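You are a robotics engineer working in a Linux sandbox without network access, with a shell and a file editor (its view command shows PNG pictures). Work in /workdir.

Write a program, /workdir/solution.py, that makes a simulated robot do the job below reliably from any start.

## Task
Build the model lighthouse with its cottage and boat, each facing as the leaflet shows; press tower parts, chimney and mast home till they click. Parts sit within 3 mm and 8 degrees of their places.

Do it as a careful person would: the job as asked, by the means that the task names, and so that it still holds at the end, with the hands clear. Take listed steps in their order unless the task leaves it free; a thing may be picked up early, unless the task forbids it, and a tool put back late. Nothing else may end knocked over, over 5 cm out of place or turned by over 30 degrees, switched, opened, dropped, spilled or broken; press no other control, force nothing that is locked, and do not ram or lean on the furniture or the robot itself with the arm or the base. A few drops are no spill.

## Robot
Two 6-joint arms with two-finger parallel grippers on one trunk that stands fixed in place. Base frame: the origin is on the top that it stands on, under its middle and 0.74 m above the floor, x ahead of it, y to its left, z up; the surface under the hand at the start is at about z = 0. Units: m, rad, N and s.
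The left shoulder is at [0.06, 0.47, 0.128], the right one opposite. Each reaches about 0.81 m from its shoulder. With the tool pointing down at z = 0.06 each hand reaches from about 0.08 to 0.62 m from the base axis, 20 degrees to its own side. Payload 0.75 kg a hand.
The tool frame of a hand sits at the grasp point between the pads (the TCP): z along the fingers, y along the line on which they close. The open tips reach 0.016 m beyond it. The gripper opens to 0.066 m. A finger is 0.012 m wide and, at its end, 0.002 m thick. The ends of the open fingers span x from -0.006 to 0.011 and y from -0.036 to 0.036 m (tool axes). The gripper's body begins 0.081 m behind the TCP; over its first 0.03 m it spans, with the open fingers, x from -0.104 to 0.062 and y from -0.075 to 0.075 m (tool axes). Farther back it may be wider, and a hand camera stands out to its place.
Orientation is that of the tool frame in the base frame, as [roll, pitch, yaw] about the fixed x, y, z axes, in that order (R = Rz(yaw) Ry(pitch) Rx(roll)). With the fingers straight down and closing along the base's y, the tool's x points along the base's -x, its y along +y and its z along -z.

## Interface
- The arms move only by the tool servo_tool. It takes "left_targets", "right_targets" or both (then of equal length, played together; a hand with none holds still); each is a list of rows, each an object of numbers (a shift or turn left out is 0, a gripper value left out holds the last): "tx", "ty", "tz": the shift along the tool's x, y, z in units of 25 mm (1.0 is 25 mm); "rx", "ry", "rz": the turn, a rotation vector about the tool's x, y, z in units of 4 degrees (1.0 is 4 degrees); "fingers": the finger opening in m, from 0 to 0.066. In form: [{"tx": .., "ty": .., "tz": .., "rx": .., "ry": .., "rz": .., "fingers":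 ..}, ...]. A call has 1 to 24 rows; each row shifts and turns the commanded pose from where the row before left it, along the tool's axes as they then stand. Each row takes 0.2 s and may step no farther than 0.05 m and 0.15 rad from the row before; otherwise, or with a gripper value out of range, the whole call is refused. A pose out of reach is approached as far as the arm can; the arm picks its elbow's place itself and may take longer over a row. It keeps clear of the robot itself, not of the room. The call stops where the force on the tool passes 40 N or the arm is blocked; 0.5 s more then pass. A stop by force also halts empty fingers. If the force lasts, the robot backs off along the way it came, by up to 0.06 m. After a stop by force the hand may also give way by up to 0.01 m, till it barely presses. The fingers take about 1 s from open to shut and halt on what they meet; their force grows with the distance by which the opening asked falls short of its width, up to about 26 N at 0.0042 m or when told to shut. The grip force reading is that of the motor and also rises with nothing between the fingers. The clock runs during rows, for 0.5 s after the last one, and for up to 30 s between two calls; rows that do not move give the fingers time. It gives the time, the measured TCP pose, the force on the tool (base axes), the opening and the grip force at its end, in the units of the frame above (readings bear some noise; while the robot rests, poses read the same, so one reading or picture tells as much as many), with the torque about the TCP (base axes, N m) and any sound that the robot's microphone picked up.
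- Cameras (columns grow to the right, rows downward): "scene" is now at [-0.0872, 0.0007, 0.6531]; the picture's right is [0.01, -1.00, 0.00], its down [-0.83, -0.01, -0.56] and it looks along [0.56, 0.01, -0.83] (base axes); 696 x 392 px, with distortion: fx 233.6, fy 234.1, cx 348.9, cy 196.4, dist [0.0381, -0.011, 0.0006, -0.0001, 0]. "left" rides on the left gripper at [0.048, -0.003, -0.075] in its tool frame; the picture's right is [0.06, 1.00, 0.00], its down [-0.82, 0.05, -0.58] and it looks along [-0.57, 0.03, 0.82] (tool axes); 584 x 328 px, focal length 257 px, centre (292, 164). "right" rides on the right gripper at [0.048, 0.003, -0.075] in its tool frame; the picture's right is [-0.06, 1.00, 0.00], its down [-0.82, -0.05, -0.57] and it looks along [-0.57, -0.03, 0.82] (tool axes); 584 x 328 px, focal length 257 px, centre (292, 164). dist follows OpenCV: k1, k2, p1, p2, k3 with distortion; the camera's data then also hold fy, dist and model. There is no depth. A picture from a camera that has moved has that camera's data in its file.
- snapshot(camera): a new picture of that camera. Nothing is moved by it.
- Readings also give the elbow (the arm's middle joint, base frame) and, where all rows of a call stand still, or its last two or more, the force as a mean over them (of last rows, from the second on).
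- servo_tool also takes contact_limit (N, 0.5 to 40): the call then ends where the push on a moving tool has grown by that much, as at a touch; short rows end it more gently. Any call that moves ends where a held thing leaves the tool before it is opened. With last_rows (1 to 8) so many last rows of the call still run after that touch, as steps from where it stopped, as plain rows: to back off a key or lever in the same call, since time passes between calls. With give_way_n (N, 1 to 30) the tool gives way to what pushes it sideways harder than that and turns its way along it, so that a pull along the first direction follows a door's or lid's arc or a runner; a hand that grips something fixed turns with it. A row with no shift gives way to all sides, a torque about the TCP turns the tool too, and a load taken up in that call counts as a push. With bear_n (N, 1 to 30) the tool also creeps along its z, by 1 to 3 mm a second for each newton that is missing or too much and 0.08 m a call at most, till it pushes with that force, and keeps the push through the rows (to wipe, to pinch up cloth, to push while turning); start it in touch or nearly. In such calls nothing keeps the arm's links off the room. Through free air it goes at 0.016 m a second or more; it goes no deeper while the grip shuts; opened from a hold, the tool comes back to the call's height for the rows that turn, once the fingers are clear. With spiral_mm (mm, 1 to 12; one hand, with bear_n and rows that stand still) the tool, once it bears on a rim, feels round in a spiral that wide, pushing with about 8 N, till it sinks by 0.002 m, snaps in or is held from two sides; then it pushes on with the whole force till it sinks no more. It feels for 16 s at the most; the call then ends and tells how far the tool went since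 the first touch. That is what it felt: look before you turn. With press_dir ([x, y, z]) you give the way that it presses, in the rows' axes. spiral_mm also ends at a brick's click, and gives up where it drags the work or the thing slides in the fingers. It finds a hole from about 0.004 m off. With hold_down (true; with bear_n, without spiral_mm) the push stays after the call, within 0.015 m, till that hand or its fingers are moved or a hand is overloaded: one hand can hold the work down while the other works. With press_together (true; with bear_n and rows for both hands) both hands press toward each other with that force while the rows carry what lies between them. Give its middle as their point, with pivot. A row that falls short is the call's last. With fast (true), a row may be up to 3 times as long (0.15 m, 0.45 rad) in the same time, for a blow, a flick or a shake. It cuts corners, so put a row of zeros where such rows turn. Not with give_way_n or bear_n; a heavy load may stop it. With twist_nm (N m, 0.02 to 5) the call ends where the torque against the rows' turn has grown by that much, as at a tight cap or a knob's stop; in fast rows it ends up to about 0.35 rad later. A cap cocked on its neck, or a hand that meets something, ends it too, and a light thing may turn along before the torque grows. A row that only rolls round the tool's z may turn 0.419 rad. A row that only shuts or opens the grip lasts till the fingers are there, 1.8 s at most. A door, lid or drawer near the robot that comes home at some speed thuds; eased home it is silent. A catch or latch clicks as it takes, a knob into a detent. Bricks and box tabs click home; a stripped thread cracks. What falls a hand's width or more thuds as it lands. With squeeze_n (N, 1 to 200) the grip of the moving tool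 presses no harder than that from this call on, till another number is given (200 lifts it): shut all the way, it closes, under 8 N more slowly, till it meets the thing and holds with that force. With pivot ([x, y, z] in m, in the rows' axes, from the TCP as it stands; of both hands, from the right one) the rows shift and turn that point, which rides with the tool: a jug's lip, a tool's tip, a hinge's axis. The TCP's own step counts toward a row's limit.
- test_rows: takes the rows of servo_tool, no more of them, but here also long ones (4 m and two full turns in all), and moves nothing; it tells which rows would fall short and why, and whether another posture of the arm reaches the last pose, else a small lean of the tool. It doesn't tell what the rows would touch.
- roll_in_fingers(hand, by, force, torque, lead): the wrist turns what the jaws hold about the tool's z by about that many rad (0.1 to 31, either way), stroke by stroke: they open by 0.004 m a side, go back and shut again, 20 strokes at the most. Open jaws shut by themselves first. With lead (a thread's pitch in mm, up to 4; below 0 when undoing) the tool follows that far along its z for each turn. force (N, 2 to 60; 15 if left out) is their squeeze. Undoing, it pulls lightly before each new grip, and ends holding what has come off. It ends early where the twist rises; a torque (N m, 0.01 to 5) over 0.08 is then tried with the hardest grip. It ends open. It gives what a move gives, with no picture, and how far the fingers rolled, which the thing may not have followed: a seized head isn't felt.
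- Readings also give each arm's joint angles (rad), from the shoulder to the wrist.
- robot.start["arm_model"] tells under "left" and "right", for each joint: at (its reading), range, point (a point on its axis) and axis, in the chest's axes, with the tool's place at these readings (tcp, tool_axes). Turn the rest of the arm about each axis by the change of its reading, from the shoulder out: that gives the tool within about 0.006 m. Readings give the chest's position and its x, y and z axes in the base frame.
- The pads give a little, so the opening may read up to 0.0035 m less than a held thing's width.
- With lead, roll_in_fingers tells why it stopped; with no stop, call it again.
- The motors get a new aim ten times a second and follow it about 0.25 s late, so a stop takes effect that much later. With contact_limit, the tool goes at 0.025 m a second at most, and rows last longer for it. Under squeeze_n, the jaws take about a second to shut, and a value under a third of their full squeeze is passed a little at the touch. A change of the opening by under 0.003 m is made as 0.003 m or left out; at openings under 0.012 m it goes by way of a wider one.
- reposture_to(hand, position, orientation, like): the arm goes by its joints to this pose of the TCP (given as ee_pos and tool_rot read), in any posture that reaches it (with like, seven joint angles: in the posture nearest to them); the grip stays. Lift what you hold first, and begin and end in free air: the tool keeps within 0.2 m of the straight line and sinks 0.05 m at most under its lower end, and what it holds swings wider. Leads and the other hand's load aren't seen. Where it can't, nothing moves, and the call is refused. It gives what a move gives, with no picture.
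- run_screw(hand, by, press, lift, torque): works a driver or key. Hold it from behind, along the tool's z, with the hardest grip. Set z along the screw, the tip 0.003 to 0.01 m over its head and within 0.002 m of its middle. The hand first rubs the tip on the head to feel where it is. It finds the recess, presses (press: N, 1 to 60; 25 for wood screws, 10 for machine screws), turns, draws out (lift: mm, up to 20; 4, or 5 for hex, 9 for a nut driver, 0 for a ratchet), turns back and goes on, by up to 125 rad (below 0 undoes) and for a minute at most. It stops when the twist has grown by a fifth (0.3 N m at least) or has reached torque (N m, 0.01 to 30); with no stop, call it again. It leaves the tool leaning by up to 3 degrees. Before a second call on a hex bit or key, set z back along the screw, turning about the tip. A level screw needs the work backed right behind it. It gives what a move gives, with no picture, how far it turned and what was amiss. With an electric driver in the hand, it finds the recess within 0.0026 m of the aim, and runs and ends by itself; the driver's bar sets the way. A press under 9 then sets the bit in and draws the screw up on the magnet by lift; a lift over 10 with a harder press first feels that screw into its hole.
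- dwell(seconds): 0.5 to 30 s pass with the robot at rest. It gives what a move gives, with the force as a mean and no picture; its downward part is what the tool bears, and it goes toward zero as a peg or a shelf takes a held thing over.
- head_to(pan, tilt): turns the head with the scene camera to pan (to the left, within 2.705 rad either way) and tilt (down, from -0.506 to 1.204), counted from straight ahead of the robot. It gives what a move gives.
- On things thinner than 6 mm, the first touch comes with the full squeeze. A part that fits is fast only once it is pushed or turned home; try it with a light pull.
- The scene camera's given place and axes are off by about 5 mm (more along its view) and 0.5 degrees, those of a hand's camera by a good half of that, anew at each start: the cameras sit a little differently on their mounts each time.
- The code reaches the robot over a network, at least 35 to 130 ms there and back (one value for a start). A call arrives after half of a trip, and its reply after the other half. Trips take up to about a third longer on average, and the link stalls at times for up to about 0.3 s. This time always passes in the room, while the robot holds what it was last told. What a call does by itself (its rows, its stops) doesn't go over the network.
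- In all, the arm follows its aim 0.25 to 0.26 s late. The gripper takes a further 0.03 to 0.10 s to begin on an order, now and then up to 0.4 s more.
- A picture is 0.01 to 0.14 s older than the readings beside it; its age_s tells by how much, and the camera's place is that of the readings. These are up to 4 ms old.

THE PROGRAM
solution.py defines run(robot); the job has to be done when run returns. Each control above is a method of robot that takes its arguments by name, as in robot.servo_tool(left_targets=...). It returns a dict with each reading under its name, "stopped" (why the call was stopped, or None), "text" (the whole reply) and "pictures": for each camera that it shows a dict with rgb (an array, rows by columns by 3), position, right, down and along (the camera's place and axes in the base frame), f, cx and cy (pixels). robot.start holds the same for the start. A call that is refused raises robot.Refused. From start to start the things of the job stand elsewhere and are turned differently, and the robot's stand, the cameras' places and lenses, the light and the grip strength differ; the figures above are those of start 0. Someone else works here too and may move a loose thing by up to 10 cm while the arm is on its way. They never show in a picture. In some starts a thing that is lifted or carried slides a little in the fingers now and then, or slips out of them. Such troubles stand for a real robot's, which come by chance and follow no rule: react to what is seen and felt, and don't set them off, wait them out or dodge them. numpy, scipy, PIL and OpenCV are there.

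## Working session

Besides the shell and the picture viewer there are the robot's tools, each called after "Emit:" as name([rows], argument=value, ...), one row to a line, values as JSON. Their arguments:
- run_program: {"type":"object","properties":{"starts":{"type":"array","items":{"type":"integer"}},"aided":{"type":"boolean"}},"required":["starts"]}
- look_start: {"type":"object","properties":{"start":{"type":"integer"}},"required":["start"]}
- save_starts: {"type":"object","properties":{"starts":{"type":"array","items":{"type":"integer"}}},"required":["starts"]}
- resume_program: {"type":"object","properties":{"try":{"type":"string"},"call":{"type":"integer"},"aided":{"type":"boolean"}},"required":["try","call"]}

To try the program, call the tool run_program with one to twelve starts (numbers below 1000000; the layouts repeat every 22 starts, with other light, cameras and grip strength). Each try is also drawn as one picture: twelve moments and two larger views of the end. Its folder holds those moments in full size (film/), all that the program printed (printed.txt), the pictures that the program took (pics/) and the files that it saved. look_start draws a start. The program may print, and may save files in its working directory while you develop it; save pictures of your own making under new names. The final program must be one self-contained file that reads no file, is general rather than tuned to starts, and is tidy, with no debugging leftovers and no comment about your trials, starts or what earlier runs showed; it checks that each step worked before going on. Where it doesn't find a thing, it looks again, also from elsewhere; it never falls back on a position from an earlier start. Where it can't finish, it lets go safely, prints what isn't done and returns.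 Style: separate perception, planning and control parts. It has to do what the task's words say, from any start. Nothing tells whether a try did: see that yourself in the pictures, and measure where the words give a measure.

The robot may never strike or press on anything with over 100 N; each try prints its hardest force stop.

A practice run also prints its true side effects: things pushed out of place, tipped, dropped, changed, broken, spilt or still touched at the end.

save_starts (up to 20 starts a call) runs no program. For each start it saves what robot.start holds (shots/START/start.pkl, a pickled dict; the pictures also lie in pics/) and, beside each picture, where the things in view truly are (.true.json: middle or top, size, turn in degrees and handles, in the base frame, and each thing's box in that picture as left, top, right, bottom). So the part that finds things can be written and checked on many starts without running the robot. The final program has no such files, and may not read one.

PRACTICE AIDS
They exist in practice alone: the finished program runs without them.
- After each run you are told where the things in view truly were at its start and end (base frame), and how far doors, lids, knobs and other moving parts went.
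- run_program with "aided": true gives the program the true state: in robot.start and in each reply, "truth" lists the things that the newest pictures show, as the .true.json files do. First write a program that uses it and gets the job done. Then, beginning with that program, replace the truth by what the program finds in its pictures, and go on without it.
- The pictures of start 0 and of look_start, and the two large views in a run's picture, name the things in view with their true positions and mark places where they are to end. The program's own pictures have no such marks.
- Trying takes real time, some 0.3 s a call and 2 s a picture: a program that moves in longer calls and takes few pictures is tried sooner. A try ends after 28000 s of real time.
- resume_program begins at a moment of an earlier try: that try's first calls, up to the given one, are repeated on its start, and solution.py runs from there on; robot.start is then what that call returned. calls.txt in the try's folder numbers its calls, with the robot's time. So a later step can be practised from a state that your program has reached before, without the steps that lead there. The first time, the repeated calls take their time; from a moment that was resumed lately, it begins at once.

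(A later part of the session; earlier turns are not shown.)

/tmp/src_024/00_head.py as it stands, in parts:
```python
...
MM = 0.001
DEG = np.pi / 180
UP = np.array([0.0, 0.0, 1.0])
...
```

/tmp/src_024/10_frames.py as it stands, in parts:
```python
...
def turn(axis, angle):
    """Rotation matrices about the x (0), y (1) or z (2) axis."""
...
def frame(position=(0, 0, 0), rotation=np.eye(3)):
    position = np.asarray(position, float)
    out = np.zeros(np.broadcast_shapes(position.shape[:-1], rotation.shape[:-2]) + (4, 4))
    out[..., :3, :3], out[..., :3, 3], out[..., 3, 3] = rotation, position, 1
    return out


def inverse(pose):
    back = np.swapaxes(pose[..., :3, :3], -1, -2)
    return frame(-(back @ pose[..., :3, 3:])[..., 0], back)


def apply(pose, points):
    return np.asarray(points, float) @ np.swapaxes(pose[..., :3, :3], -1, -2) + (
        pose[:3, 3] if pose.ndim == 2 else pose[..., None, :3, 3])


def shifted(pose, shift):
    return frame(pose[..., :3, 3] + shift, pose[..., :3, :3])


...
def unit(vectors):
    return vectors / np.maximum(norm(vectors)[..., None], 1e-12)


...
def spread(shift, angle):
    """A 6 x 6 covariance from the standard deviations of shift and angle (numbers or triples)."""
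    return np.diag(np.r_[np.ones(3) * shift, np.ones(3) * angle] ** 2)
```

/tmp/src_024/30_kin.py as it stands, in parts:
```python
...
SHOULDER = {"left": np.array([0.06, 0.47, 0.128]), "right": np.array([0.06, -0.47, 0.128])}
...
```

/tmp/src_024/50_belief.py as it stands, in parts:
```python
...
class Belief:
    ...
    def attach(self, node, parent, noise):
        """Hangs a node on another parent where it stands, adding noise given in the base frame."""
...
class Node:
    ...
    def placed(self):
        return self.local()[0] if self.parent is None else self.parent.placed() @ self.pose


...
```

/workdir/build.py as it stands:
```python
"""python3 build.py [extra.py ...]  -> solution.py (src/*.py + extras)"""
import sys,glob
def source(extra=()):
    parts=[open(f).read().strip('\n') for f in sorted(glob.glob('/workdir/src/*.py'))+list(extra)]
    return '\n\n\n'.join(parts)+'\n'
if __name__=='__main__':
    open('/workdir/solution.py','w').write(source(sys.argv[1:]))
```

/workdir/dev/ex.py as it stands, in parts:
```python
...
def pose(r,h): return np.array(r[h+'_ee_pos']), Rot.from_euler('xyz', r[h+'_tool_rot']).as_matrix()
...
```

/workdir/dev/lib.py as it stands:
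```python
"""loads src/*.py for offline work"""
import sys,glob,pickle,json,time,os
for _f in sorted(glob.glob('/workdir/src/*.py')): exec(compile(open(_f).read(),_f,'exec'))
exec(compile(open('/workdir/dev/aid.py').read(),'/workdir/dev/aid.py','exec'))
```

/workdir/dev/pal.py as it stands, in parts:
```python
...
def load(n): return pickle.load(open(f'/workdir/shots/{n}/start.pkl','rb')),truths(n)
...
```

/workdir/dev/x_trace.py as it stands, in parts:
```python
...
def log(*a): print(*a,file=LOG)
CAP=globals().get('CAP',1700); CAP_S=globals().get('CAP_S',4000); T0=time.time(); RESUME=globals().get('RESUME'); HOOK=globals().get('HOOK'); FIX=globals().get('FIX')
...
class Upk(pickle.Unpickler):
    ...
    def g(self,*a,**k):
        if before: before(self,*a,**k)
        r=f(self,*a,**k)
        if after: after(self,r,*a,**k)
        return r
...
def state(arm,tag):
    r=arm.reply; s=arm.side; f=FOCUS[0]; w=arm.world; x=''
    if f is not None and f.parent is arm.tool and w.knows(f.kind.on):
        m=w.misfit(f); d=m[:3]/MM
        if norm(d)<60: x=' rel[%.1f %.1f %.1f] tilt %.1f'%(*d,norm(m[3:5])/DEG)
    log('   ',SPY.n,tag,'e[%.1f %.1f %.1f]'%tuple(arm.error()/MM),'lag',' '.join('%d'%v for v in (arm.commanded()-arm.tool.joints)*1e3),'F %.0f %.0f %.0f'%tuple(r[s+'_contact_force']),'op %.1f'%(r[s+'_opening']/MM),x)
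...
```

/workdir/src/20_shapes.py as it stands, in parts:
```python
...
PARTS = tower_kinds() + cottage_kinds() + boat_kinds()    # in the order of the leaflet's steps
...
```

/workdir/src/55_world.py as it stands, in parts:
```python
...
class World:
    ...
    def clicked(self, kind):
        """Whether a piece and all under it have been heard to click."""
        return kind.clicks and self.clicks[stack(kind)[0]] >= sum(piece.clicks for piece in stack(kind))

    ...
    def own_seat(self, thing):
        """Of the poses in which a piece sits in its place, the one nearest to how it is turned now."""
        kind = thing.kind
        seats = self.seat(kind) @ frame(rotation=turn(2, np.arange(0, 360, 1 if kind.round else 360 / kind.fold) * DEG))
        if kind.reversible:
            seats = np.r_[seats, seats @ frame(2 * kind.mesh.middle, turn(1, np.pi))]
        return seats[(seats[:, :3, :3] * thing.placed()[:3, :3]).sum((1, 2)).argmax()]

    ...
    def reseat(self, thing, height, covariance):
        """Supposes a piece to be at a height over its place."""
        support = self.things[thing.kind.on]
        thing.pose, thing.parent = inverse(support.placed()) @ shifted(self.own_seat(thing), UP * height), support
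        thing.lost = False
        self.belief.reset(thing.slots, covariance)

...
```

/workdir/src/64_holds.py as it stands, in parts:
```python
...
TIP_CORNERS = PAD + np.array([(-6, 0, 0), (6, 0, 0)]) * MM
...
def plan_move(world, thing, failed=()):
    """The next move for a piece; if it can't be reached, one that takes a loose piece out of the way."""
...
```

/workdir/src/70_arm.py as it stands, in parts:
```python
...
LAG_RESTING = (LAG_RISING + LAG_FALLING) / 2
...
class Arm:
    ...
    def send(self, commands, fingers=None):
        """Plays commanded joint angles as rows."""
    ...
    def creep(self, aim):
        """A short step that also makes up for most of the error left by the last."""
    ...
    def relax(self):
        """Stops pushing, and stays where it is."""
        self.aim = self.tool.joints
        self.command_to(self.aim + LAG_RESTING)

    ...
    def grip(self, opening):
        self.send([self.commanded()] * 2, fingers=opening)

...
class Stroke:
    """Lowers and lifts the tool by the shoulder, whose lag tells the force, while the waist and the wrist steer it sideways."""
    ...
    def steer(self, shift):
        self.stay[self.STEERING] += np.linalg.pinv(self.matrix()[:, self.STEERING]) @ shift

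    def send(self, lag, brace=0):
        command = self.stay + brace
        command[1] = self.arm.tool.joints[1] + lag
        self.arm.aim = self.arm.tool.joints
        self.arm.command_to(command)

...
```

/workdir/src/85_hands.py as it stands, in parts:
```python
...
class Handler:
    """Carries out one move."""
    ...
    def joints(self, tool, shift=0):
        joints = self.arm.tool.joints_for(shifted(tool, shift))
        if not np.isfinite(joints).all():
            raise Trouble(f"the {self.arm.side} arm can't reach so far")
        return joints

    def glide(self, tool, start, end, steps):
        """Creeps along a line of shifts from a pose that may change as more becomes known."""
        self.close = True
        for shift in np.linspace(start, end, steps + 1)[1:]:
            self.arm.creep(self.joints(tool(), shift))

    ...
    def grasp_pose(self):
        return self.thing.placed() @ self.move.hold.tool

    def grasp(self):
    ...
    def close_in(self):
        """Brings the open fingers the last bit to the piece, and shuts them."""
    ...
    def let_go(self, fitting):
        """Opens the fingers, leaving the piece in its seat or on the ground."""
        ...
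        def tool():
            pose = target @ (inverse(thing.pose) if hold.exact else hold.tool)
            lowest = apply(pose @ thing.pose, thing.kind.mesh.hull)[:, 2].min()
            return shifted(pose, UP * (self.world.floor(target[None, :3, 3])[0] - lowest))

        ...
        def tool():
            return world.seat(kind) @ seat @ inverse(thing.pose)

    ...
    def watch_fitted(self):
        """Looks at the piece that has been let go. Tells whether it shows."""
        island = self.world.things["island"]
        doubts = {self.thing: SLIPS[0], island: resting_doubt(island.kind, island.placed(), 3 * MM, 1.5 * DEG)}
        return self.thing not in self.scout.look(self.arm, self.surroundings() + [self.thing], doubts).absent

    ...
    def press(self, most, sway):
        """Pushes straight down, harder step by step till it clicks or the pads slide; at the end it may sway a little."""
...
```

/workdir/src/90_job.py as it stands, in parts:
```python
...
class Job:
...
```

```bash
cd /workdir && python3 dev/t33.py 025_start2 617 640 | cut -c1-130;  python3 dev/t33.py 025_start2 719 760 | cut -c1-130; python3 - <<'E'
import pickle,glob
for f in sorted(glob.glob('/workdir/runs/02[45]*/log.pkl')):
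    s,L=pickle.load(open(f,'rb'))
    from collections import Counter
    print(f,Counter((n,r['heard']) for n,k,r in L if r and r.get('heard')))
E
```

```text
617 creep   L -27 -9 2 2 | f wrr wwr nrr nwr g+1 
618 grip    L -27 -8 3 1 | f wrr wwr nrr nwr g+1 
619 creep   [-0.1 -0.3 0.1] L 1 -23 4 4 | f wrr wwr nrr nwr g 
620 creep   [3.4 2.6 1.3] L 3 -24 2 8 | f wrr wwr+1/2 nrr+1/2 nwr+1/2 g+1/2 
621 creep   [3.7 3.3 1.4] L 4 -24 2 9 | f wrr wwr+1/2 nrr+1/2 nwr+1/2 g+1/2 
622 cmd     [3.4 3.1 1.5] L -19 -4 0 -3 | f wrr wwr+1/2 nrr+1/2 nwr+1/2 g+1/2 
623 grip    L -19 -5 0 -2 | f wrr wwr+2 nrr+2 nwr+2 g+2 
624 snap | f wrr wwr+2 nrr+2 nwr+2 g+2 
625 creep   L -29 -5 3 -7 | f wrr wwr+2 nrr+2 nwr+2 g+2 
626 creep   L -29 -6 3 -5 | f wrr wwr+2 nrr+2 nwr+2 g+2 
627 creep   L -31 -6 4 -5 | f wrr wwr+2 nrr+2 nwr+2 g+2 
628 creep   L -32 -6 4 -5 | f wrr wwr+2 nrr+2 nwr+2 g+2 
629 creep   L -30 -8 3 0 | f wrr wwr+2 nrr+2 nwr+2 g+2 
630 grip    L -30 -8 2 0 | f wrr wwr+2 nrr+2 nwr+2 g+2 
631 press3  [0.5 0.2 0.9] L 4 -6 -1 7 | f wrr wwr+1 nrr+2 nwr+2 g+2 
632 press6  [0.5 0.2 0.7] L 7 -2 -1 11 | f wrr wwr+1 nrr+1 nwr+2 g+2 
633 press9  [0.3 0.0 0.6] L 11 2 -2 10 | f wrr wwr+1 nrr+1 nwr+1 g+2 
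634 press12 [0.5 0.1 0.6] L 12 12 -1 5 | f wrr wwr+1 nrr+1 nwr+1 g+1 
635 press15 [0.2 -0.2 0.4] L 24 9 -1 12 | f wrr wwr+1 nrr+1 nwr+1 g+1 
636 press18 [0.4 -0.0 0.2] L 25 12 0 16 | f wrr wwr+1 nrr+1 nwr+1 g+1 
637 press21 [0.1 0.1 -1.0] L 28 14 2 19 | f wrr wwr nrr nwr g 
638 press24 [0.2 0.2 -1.0] L 33 18 2 21 | f wrr wwr nrr nwr g 
639 press27 [0.2 0.0 -1.1] L 39 21 2 24 | f wrr wwr nrr nwr g 
640 cmd     [0.3 0.0 -0.6] L -20 -3 -2 -2 | f wrr wwr nrr nwr g 
719 grip    L -29 -1 3 -7 | f wrr wwr nrr nwr g 
720 creep   [-0.4 -0.8 0.2] L -28 -1 0 0 | f wrr wwr/1 nrr/1 nwr/1 g/1 
721 creep   [-2.6 -2.6 2.0] L -27 0 0 1 | f wrr wwr+1/2 nrr+1/2 nwr+1/2 g+1/2 
722 creep   [-3.0 -3.2 1.9] L -23 -2 1 5 | f wrr wwr+1/2 nrr+1/2 nwr+1/2 g+1/2 
723 cmd     [-3.0 -3.4 1.7] L -19 -6 0 0 | f wrr wwr+1/2 nrr+1/2 nwr+1/2 g+1/2 
724 grip    L -19 -6 -3 -2 | f wrr wwr+2 nrr+2 nwr+2 g+2 
725 snap | f wrr wwr+2 nrr+2 nwr+2 g+2 
726 creep   L -2 -21 0 2 | f wrr wwr+2 nrr+2 nwr+2 g+2 
727 creep   L -4 -17 5 0 | f wrr wwr+2 nrr+2 nwr+2 g+2 
728 creep   L -4 -17 6 -1 | f wrr wwr+2 nrr+2 nwr+2 g+2 
729 grip    L -4 -18 1 2 | f wrr wwr+2 nrr+2 nwr+2 g+2 
730 press3  [0.9 0.3 0.8] L 3 -4 0 9 | f wrr wwr+1 nrr+1 nwr+1 g+2 
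731 press6  [1.0 0.4 0.7] L 6 0 0 13 | f wrr wwr+1 nrr+1 nwr+1 g+1 
732 press9  [0.8 0.2 0.5] L 11 3 0 14 | f wrr wwr+1 nrr+1 nwr+1 g+1 
733 press12 [0.7 0.1 0.5] L 16 6 0 17 | f wrr wwr+1 nrr+1 nwr+1 g+1 
734 press15 [0.2 -0.1 0.2] L 19 12 0 15 | f wrr wwr+1 nrr+1 nwr+1 g+1 
735 press18 [-0.1 -0.4 -0.1] L 25 16 0 15 | f wrr wwr+1 nrr+1 nwr+1 g+1 
736 press21 [-0.6 -0.9 -1.0] L 28 19 0 13 | f wrr wwr nrr nwr/1 g/1 pop
737 press21 [-0.6 -0.9 -1.3] L 29 18 -1 10 | f wrr wwr nrr nwr g/1 
738 press21 [-0.5 -0.7 -1.5] L 28 19 -1 6 | f wrr wwr nrr nwr g 
739 press21 [-0.5 -0.6 -1.5] L 29 19 -4 3 | f wrr wwr nrr nwr g snap
740 press24 [0.6 0.2 -2.2] L 35 17 -5 15 | f wrr wwr nrr nwr g 
741 press27 [0.8 0.3 -3.0] L 36 22 -5 17 | f wrr wwr nrr nwr g 
742 cmd     [-0.1 0.2 -3.4] L -14 -15 3 6 | f wrr wwr nrr nwr g 
743 cmd     [-0.1 0.1 -3.4] L -21 -2 1 -4 | f wrr wwr nrr nwr g 
744 grip    L -20 -3 -1 -3 | f wrr wwr nrr nwr g+1 
745 snap | f wrr wwr nrr nwr g+1 
746 creep   L -20 -15 -1 0 | f wrr wwr nrr nwr g+1 
747 creep   L -21 -19 0 0 | f wrr wwr nrr nwr g+1 
748 creep   L -21 -12 2 -7 | f wrr wwr nrr nwr g+1 
749 creep   L -22 -6 2 -3 | f wrr wwr nrr nwr g+1 
750 creep   L -23 -4 4 -3 | f wrr wwr nrr nwr g+1 
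751 grip    L -19 -11 3 2 | f wrr wwr nrr nwr g 
752 press3  [0.5 0.3 0.0] L 3 -3 -3 6 | f wrr wwr nrr nwr g 
753 press6  [0.6 0.4 0.0] L 6 1 -2 8 | f wrr wwr nrr nwr g 
754 press9  [0.6 0.3 -0.1] L 11 4 -1 11 | f wrr wwr nrr nwr g 
755 press12 [0.3 0.0 -0.2] L 16 8 0 11 | f wrr wwr nrr nwr g 
756 press15 [0.3 0.1 -0.2] L 20 12 -2 14 | f wrr wwr nrr nwr g 
757 press18 [0.3 0.1 -0.2] L 25 16 -5 16 | f wrr wwr nrr nwr g 
758 press21 [0.3 -0.1 -0.4] L 31 15 -6 23 | f wrr wwr nrr nwr g 
759 press24 [0.1 -0.4 -0.5] L 32 22 -2 19 | f wrr wwr nrr nwr g/1 pop
760 press27 [0.4 -0.2 -0.7] L 39 24 -2 24 | f wrr wwr nrr nwr g 
/workdir/runs/024_start1/log.pkl Counter({('servo_tool', 'snap'): 50, ('servo_tool', 'pop'): 45, ('servo_tool', 'snap, snap'): 1, ('servo_tool', 'snap, pop'): 1, ('servo_tool', 'pop, snap'): 1, ('servo_tool', 'thud, thud'): 1})
/workdir/runs/024_start2/log.pkl Counter({('servo_tool', 'snap'): 7, ('servo_tool', 'pop'): 4, ('servo_tool', 'snap, pop'): 1, ('servo_tool', 'snap, snap'): 1})
/workdir/runs/025_start2/log.pkl Counter({('servo_tool', 'snap'): 18, ('servo_tool', 'pop'): 17})
```

```bash
cd /workdir && python3 dev/t33.py 024_start2 283 294 | cut -c1-130; echo; python3 dev/t33.py 024_start1 142 150 | cut -c1-130; echo;  python3 dev/t33.py 024_start1 198 205 | cut -c1-130; echo; python3 dev/t33.py 025_start2 1088 1125 | cut -c1-130; grep -c press runs/025_start2/log.txt; python3 dev/t33.py 025_start2 1055 1360 | grep "snap$\|pop$" | cut -c1-130
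```

```text
283 press3  [-0.3 -0.2 1.8] L -4 -5 0 1 | f wrr wwr+1/1 
284 press3  [-0.3 -0.2 1.5] L 0 -3 -1 -1 | f wrr wwr+1 
285 press6  [-0.3 -0.2 1.3] L 6 0 0 4 | f wrr wwr+1 
286 press9  [-0.5 -0.1 1.2] L 12 2 0 9 | f wrr wwr+1 
287 press12 [-0.6 -0.2 1.2] L 15 6 2 13 | f wrr wwr+1 
288 press15 [-0.8 -0.2 1.1] L 19 11 2 15 | f wrr wwr+1 
289 press18 [-1.2 -0.4 1.0] L 24 17 4 15 | f wrr wwr+1 
290 press21 [-1.1 -0.9 0.5] L 28 21 3 18 | f wrr wwr+1 
291 press24 [-1.0 -1.0 -1.0] L 30 26 1 21 | f wrr wwr snap
292 cmd     [-1.1 -1.0 -0.8] L -19 -5 -2 0 | f wrr wwr 
293 cmd     [-1.1 -1.0 -0.8] L -19 -5 0 0 | f wrr wwr 
294 grip    L -19 -6 0 0 | f wrr wwr 

142 lower3  [-0.3 -0.2 4.8] L -7 -14 0 4 | f wrr+4/1 
143 press3  [-0.4 -0.4 1.3] L -3 -4 0 -1 | f wrr+1/1 
144 press3  [-0.2 -0.2 1.2] L 3 -5 0 0 | f wrr+1 
145 press6  [-0.3 -0.2 1.1] L 7 -3 -3 4 | f wrr+1/1 
146 press9  [-0.2 -0.2 1.1] L 8 7 -3 0 | f wrr+1/1 
147 press12 [-0.3 -0.4 1.0] L 18 7 -3 6 | f wrr+1/1 
148 press15 [-0.3 -0.4 1.0] L 22 10 -4 9 | f wrr+1/1 
149 press18 [-1.1 -0.5 0.3] L 25 14 -2 9 | f wrr snap
150 cmd     [-0.9 -0.1 -0.0] L -21 -2 -1 0 | f wrr 

198 lower0  [-1.0 -0.9 8.5] L -2 -13 -3 3 | f wrr wwr+8/1 
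199 lower3  [-0.8 -0.7 5.7] L -3 -11 -3 3 | f wrr wwr+5/1 
200 press3  [-0.9 -1.1 2.4] L -1 -8 3 1 | f wrr wwr+1/1 
201 press3  [-0.9 -0.9 2.2] L 2 -8 -2 1 | f wrr wwr+1/1 
202 press6  [-0.8 -0.8 1.8] L 4 0 -1 2 | f wrr wwr/1 
203 press9  [-0.4 -0.8 1.2] L 10 4 -2 8 | f wrr wwr/1 
204 press12 [-0.9 -0.8 0.7] L 17 7 -2 13 | f wrr wwr snap
205 cmd     [-1.0 -0.6 0.6] L -22 0 0 -7 | f wrr wwr 

1088 creep   [1.2 0.0 34.0] L -11 -5 1 -1 | f wrr wwr nrr nwr g+1 b+2 
1089 creep   [0.5 1.4 29.3] L -34 0 -4 -6 | f wrr wwr nrr nwr g+1 b+2 
1090 creep   [1.0 -0.2 27.3] L -38 5 3 -10 | f wrr wwr nrr nwr g+1 b+2 
1091 creep   [-0.7 -0.4 24.7] L -30 -7 3 -2 | f wrr wwr nrr nwr g+1 b+2 
1092 creep   [0.2 0.0 22.3] L -30 -6 4 0 | f wrr wwr nrr nwr g+1 b+2 
1093 creep   [0.7 0.1 18.1] L -31 -4 4 0 | f wrr wwr nrr nwr g+1 b+2 
1094 creep   [0.1 0.5 13.5] L -30 -8 4 4 | f wrr wwr nrr nwr g+1 b+2 g+13 
1095 snap | f wrr wwr nrr nwr g+1 b+2 g+13 
1096 lower0  [-1.1 -0.5 11.4] L -2 -9 0 2 | f wrr wwr nrr nwr g+1 b+2 g+11/1 
1097 lower0  [-1.0 -0.4 11.0] L -2 -10 0 2 | f wrr wwr nrr nwr g+1 b+2 g+11/1 
1098 lower3  [-0.9 -0.3 8.1] L 0 -16 1 6 | f wrr wwr nrr nwr g+1 b+2 g+8/1 
1099 lower0  [-0.9 -0.3 8.0] L -1 -17 1 7 | f wrr wwr nrr nwr g+1 b+2 g+8/1 
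1100 lower3  [-0.4 0.1 5.8] L -2 -15 2 6 | f wrr wwr nrr nwr g+1 b+2 g+6/1 
1101 lower0  [-0.3 0.2 5.9] L -2 -14 2 6 | f wrr wwr nrr nwr g+1 b+2 g+6/1 
1102 lower3  [-0.1 0.5 3.2] L -2 -14 3 5 | f wrr wwr nrr nwr g b+2 g+3/1 
1103 cmd     [-0.5 -0.1 2.1] L -20 -7 -1 -3 | f wrr wwr nrr nwr g b g+1/2 
1104 grip    L -20 -6 1 -4 | f wrr wwr nrr nwr g+1 b+2 g+2 
1105 snap | f wrr wwr nrr nwr g+1 b+2 g+2 
1106 creep   L -37 3 -2 -7 | f wrr wwr nrr nwr g+1 b+2 g+2 
1107 creep   L -37 4 -1 -10 | f wrr wwr nrr nwr g+1 b+2 g+2 
1108 creep   L -32 -2 -1 -2 | f wrr wwr nrr nwr g+1 b+2 g+2 
1109 grip    L -32 -3 0 -2 | f wrr wwr nrr nwr g+1 b+2 g+2 
1110 press3  [0.5 -0.7 1.0] L 2 -2 0 3 | f wrr wwr nrr nwr g b g+2 
1111 press6  [0.9 -0.4 1.1] L 6 2 1 8 | f wrr wwr nrr nwr g b g+2 
1112 press9  [0.6 -0.5 1.1] L 11 7 0 8 | f wrr wwr nrr nwr g b g+2 
1113 press12 [0.7 -0.2 0.9] L 15 11 -1 11 | f wrr wwr nrr nwr g b g+2 
1114 press15 [0.7 -0.2 0.9] L 20 15 0 14 | f wrr wwr nrr nwr g b g+1 
1115 press18 [0.4 -0.4 0.8] L 26 18 1 16 | f wrr wwr nrr nwr g b g+1 
1116 press21 [0.1 -0.7 -0.5] L 29 19 1 18 | f wrr wwr nrr nwr g b g snap
1117 press24 [0.1 -0.7 -0.6] L 33 24 1 21 | f wrr wwr nrr nwr g b g+1 
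1118 press27 [-0.4 -1.1 -0.6] L 38 30 0 17 | f wrr wwr nrr nwr g b g pop
1119 cmd     [-0.2 -0.8 -0.1] L -21 -2 0 -2 | f wrr wwr nrr nwr g b g+1 snap
1120 cmd     [-0.2 -0.8 -0.1] L -19 -6 0 0 | f wrr wwr nrr nwr g b g+1 
1121 grip    L -19 -6 -1 0 | f wrr wwr nrr nwr g+1 b+2 g+1 
1122 snap | f wrr wwr nrr nwr g+1 b+2 g+1 
1123 creep   L -30 1 0 -10 | f wrr wwr nrr nwr g+1 b+2 g+1 
1124 creep   L -33 2 0 -8 | f wrr wwr nrr nwr g+1 b+2 g+1 
1125 creep   L -32 0 0 -6 | f wrr wwr nrr nwr g+1 b+2 g+1 
364
1116 press21 [0.1 -0.7 -0.5] L 29 19 1 18 | f wrr wwr nrr nwr g b g snap
1118 press27 [-0.4 -1.1 -0.6] L 38 30 0 17 | f wrr wwr nrr nwr g b g pop
1119 cmd     [-0.2 -0.8 -0.1] L -21 -2 0 -2 | f wrr wwr nrr nwr g b g+1 snap
1141 press24 [1.4 0.6 -0.8] L 35 20 1 12 | f wrr wwr nrr/1 nwr/1 g/1 b/1 g/1 pop
1143 press24 [0.3 0.0 -0.6] L 33 23 0 21 | f wrr wwr nrr nwr g b g snap
1191 press24 [-0.6 -0.7 -0.4] L 34 17 -2 24 | f wrr wwr nrr nwr g b g pop
1192 press27 [-0.4 -0.6 -0.4] L 39 19 0 28 | f wrr wwr nrr nwr g b g snap
1194 press33 [-0.5 -0.8 -0.5] L 48 25 2 31 | f wrr wwr nrr nwr g b g pop
1197 press27 [-0.2 0.0 -0.6] L 39 19 0 16 | f wrr wwr nrr nwr g b g snap
1264 press15 [-0.0 -0.3 -1.1] L 19 12 0 14 | f wrr wwr nrr nwr g b g d snap
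1267 press24 [-0.4 -0.8 -1.4] L 35 20 -1 21 | f wrr wwr nrr nwr g/1 b/1 g/1 d pop
1269 cmd     [-0.8 -0.8 -1.1] L -18 -6 1 0 | f wrr wwr nrr nwr/1 g/1 b+2/1 g/1 d/1 snap
1296 press24 [-0.7 -0.8 -1.4] L 33 17 -2 18 | f wrr wwr nrr nwr g/1 b/1 g/1 d/1 pop
1297 cmd     [-1.1 -0.8 -0.9] L -20 -1 3 -5 | f wrr wwr nrr/1 nwr/1 g/1 b+2/1 g+1/1 d snap
1319 press27 [1.3 0.3 -1.4] L 39 24 0 15 | f wrr wwr nrr nwr g/1 b/1 g/1 d/1 pop
1323 press27 [0.7 -0.2 -2.1] L 39 23 -1 29 | f wrr wwr nrr nwr g b g d snap
1345 press27 [-0.2 -0.9 -2.1] L 38 33 -4 16 | f wrr wwr nrr nwr g b g/1 d/1 pop
1347 press27 [0.4 -0.3 -2.2] L 38 33 -6 10 | f wrr wwr nrr nwr g b g d snap
```

```bash
cd /workdir && cat > dev/x6.py <<'E'
# pop / recover experiment on the gallery
RESUME=('024_start2',461); CAP=1400; CAP_S=1500
def FIX(job):
    w=job.world; n=w.clicks; w.clicks=Counter({PARTS[0]:n}); w.site=PARTS[0]
def HOOK():
    def exp(job):
        w=job.world; g=w.things['gallery']; K=g.kind
        h=job.handler=Handler(job.scout,plan_move(w,g)); h.grasp(); arm=h.arm; hold=h.move.hold
        def afresh():
            h.let_go(True); h.watch_fitted()
            try: h.close_in()
            except Trouble: h.close_in()
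        def A(): afresh(); h.press(24,False); arm.relax()
        def B(): afresh(); h.press(27,True); arm.relax()
        def C():
            afresh(); T=arm.tool.placed(); c=frame(g.placed()[:3,3])
            for a in (4,8,8): arm.creep(h.joints(c@frame(rotation=turn(2,a*DEG))@inverse(c)@T))
            h.let_go(True); g.pose=g.pose@frame(rotation=turn(2,-8*DEG)); arm.creep(h.joints(h.grasp_pose())); h.close_in(); h.press(24,False); arm.relax()
        def D():
            afresh(); T=arm.tool.placed()
            for a in (2,4,4): arm.creep(h.joints(T,a*MM*UP))
            A()
        def E():
            h.let_go(True); h.watch_fitted(); T=h.grasp_pose(); low=apply(T,TIP_CORNERS); low=low[low[:,2].argmin()]
            P=shifted(T,apply(g.placed(),np.array([0,0,22*MM]))-low)
            h.glide(lambda:T,0*UP,25*MM*UP,3); arm.grip(.014); h.glide(lambda:P,(T-P)[:3,3]+25*MM*UP,6*MM*UP,3); h.glide(lambda:P,6*MM*UP,1*MM*UP,3)
            w.belief.attach(g,arm.tool,spread(.5*MM,DEG)); g.pose=inverse(P)@w.own_seat(g)
            h.press(36,False); arm.relax(); w.reseat(g,0,spread(.8*MM,DEG))
            h.glide(lambda:P,0*UP,12*MM*UP,2); arm.grip(.066); h.glide(lambda:T,(P-T)[:3,3]+12*MM*UP,15*MM*UP,3); h.glide(lambda:T,15*MM*UP,0*UP,3); h.close_in()
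        orders=['AEDCB','ADCEB','ACDEB']; hard=0
        for k in range(12):
            ang=[180,0,150,30][k%4]; log('== %d shove %g'%(SPY.n,ang))
            if k: afresh()
            st=Stroke(arm); out=turn(2,ang*DEG)@unit((arm.tool.placed()[:3,3]-SHOULDER[arm.side])*(1,1,0))
            for s in range(10):
                st.steer(out*.8*MM); st.send(LAG_RESTING[1]); state(arm,'shove')
                if not w.clicked(K): break
            for r in orders[hard%3]:
                log('== %d remedy %s'%(SPY.n,r)); locals()[r]() if 0 else dict(A=A,B=B,C=C,D=D,E=E)[r](); log('  clicks after',r,w.clicks[PARTS[0]])
                if w.clicked(K): break
            hard+=r!='A'
            if not w.clicked(K): return
    Job.build=exp
exec(open('/workdir/dev/x_trace.py').read())
E
python3 build.py dev/x6.py
```

```text
(no output)
```

Emit:
resume_program(try="024_start2", call=461, aided=true)

```text
start 2: the program ran to its end; ended at 800 s after 151 calls; force stops 0; side effects: lh gallery is still touched; picture: runs/026_start2/film.png
truly, at the start (base frame, m): model island middle [0.509, -0.05, 0.02], turned 85.0 degrees; model beacon middle [0.625, -0.354, 0.02], turned 88.0 degrees; model cottage middle [0.507, 0.146, 0.022], turned 139.0 degrees; cottage roof middle [0.424, 0.234, 0.023], turned -95.0 degrees; model fishing boat middle [0.593, 0.303, 0.018], turned -155.0 degrees; wheelhouse middle [0.471, 0.326, 0.014], turned -14.0 degrees; tower foot middle [0.434, -0.274, 0.028], turned 73.0 degrees; wide red tower ring middle [0.522, -0.433, 0.026], turned 88.0 degrees; wide white tower ring middle [0.624, -0.277, 0.026], turned 88.0 degrees; narrow red tower ring middle [0.521, -0.348, 0.026], turned 88.0 degrees; narrow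 white tower ring middle [0.622, -0.432, 0.026], turned 88.0 degrees; tower gallery middle [0.422, -0.429, 0.015], turned 88.0 degrees; lantern glass middle [0.425, -0.349, 0.023], turned 88.0 degrees; lantern dome middle [0.529, -0.268, 0.024], turned 88.0 degrees; model chimney middle [0.588, 0.12, 0.011], turned -142.0 degrees; model mast middle [0.64, 0.16, 0.036], turned 90.0 degrees
truly, at the end (base frame, m): model island middle [0.508, -0.05, 0.02], turned 85.0 degrees; model beacon middle [0.625, -0.354, 0.02], turned 88.0 degrees; model cottage middle [0.507, 0.146, 0.022], turned 139.0 degrees; cottage roof middle [0.424, 0.234, 0.023], turned -95.0 degrees; model fishing boat middle [0.593, 0.303, 0.018], turned -155.0 degrees; wheelhouse middle [0.471, 0.326, 0.014], turned -14.0 degrees; tower foot middle [0.485, -0.114, 0.054], turned 87.0 degrees; wide red tower ring middle [0.485, -0.114, 0.092], turned 131.0 degrees; wide white tower ring middle [0.484, -0.115, 0.126], turned 122.0 degrees; narrow red tower ring middle [0.484, -0.115, 0.16], turned 131.0 degrees; narrow white tower ring middle [0.483, -0.115, 0.194], turned 138.0 degrees; tower gallery middle [0.483, -0.115, 0.217], turned -172.0 degrees; lantern glass middle [0.425, -0.349, 0.023], turned 88.0 degrees; lantern dome middle [0.529, -0.268, 0.024], turned 88.0 degrees; model chimney middle [0.588, 0.12, 0.011], turned -142.0 degrees; model mast middle [0.64, 0.16, 0.036], turned 90.0 degrees
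calls 612 real 208
```

```bash
cd /workdir; grep "clicks\|shove [0-9]*$\|!!\|TROU" runs/026_start2/log.txt | tr -s ' ' | tr '\n' ';'
```

```text
== 479 shove 180; !! 483 pop; !! 484 pop; !! 485 snap; clicks after A 5; clicks after E 5; clicks after D 5; clicks after C 5; clicks after B 5;
```

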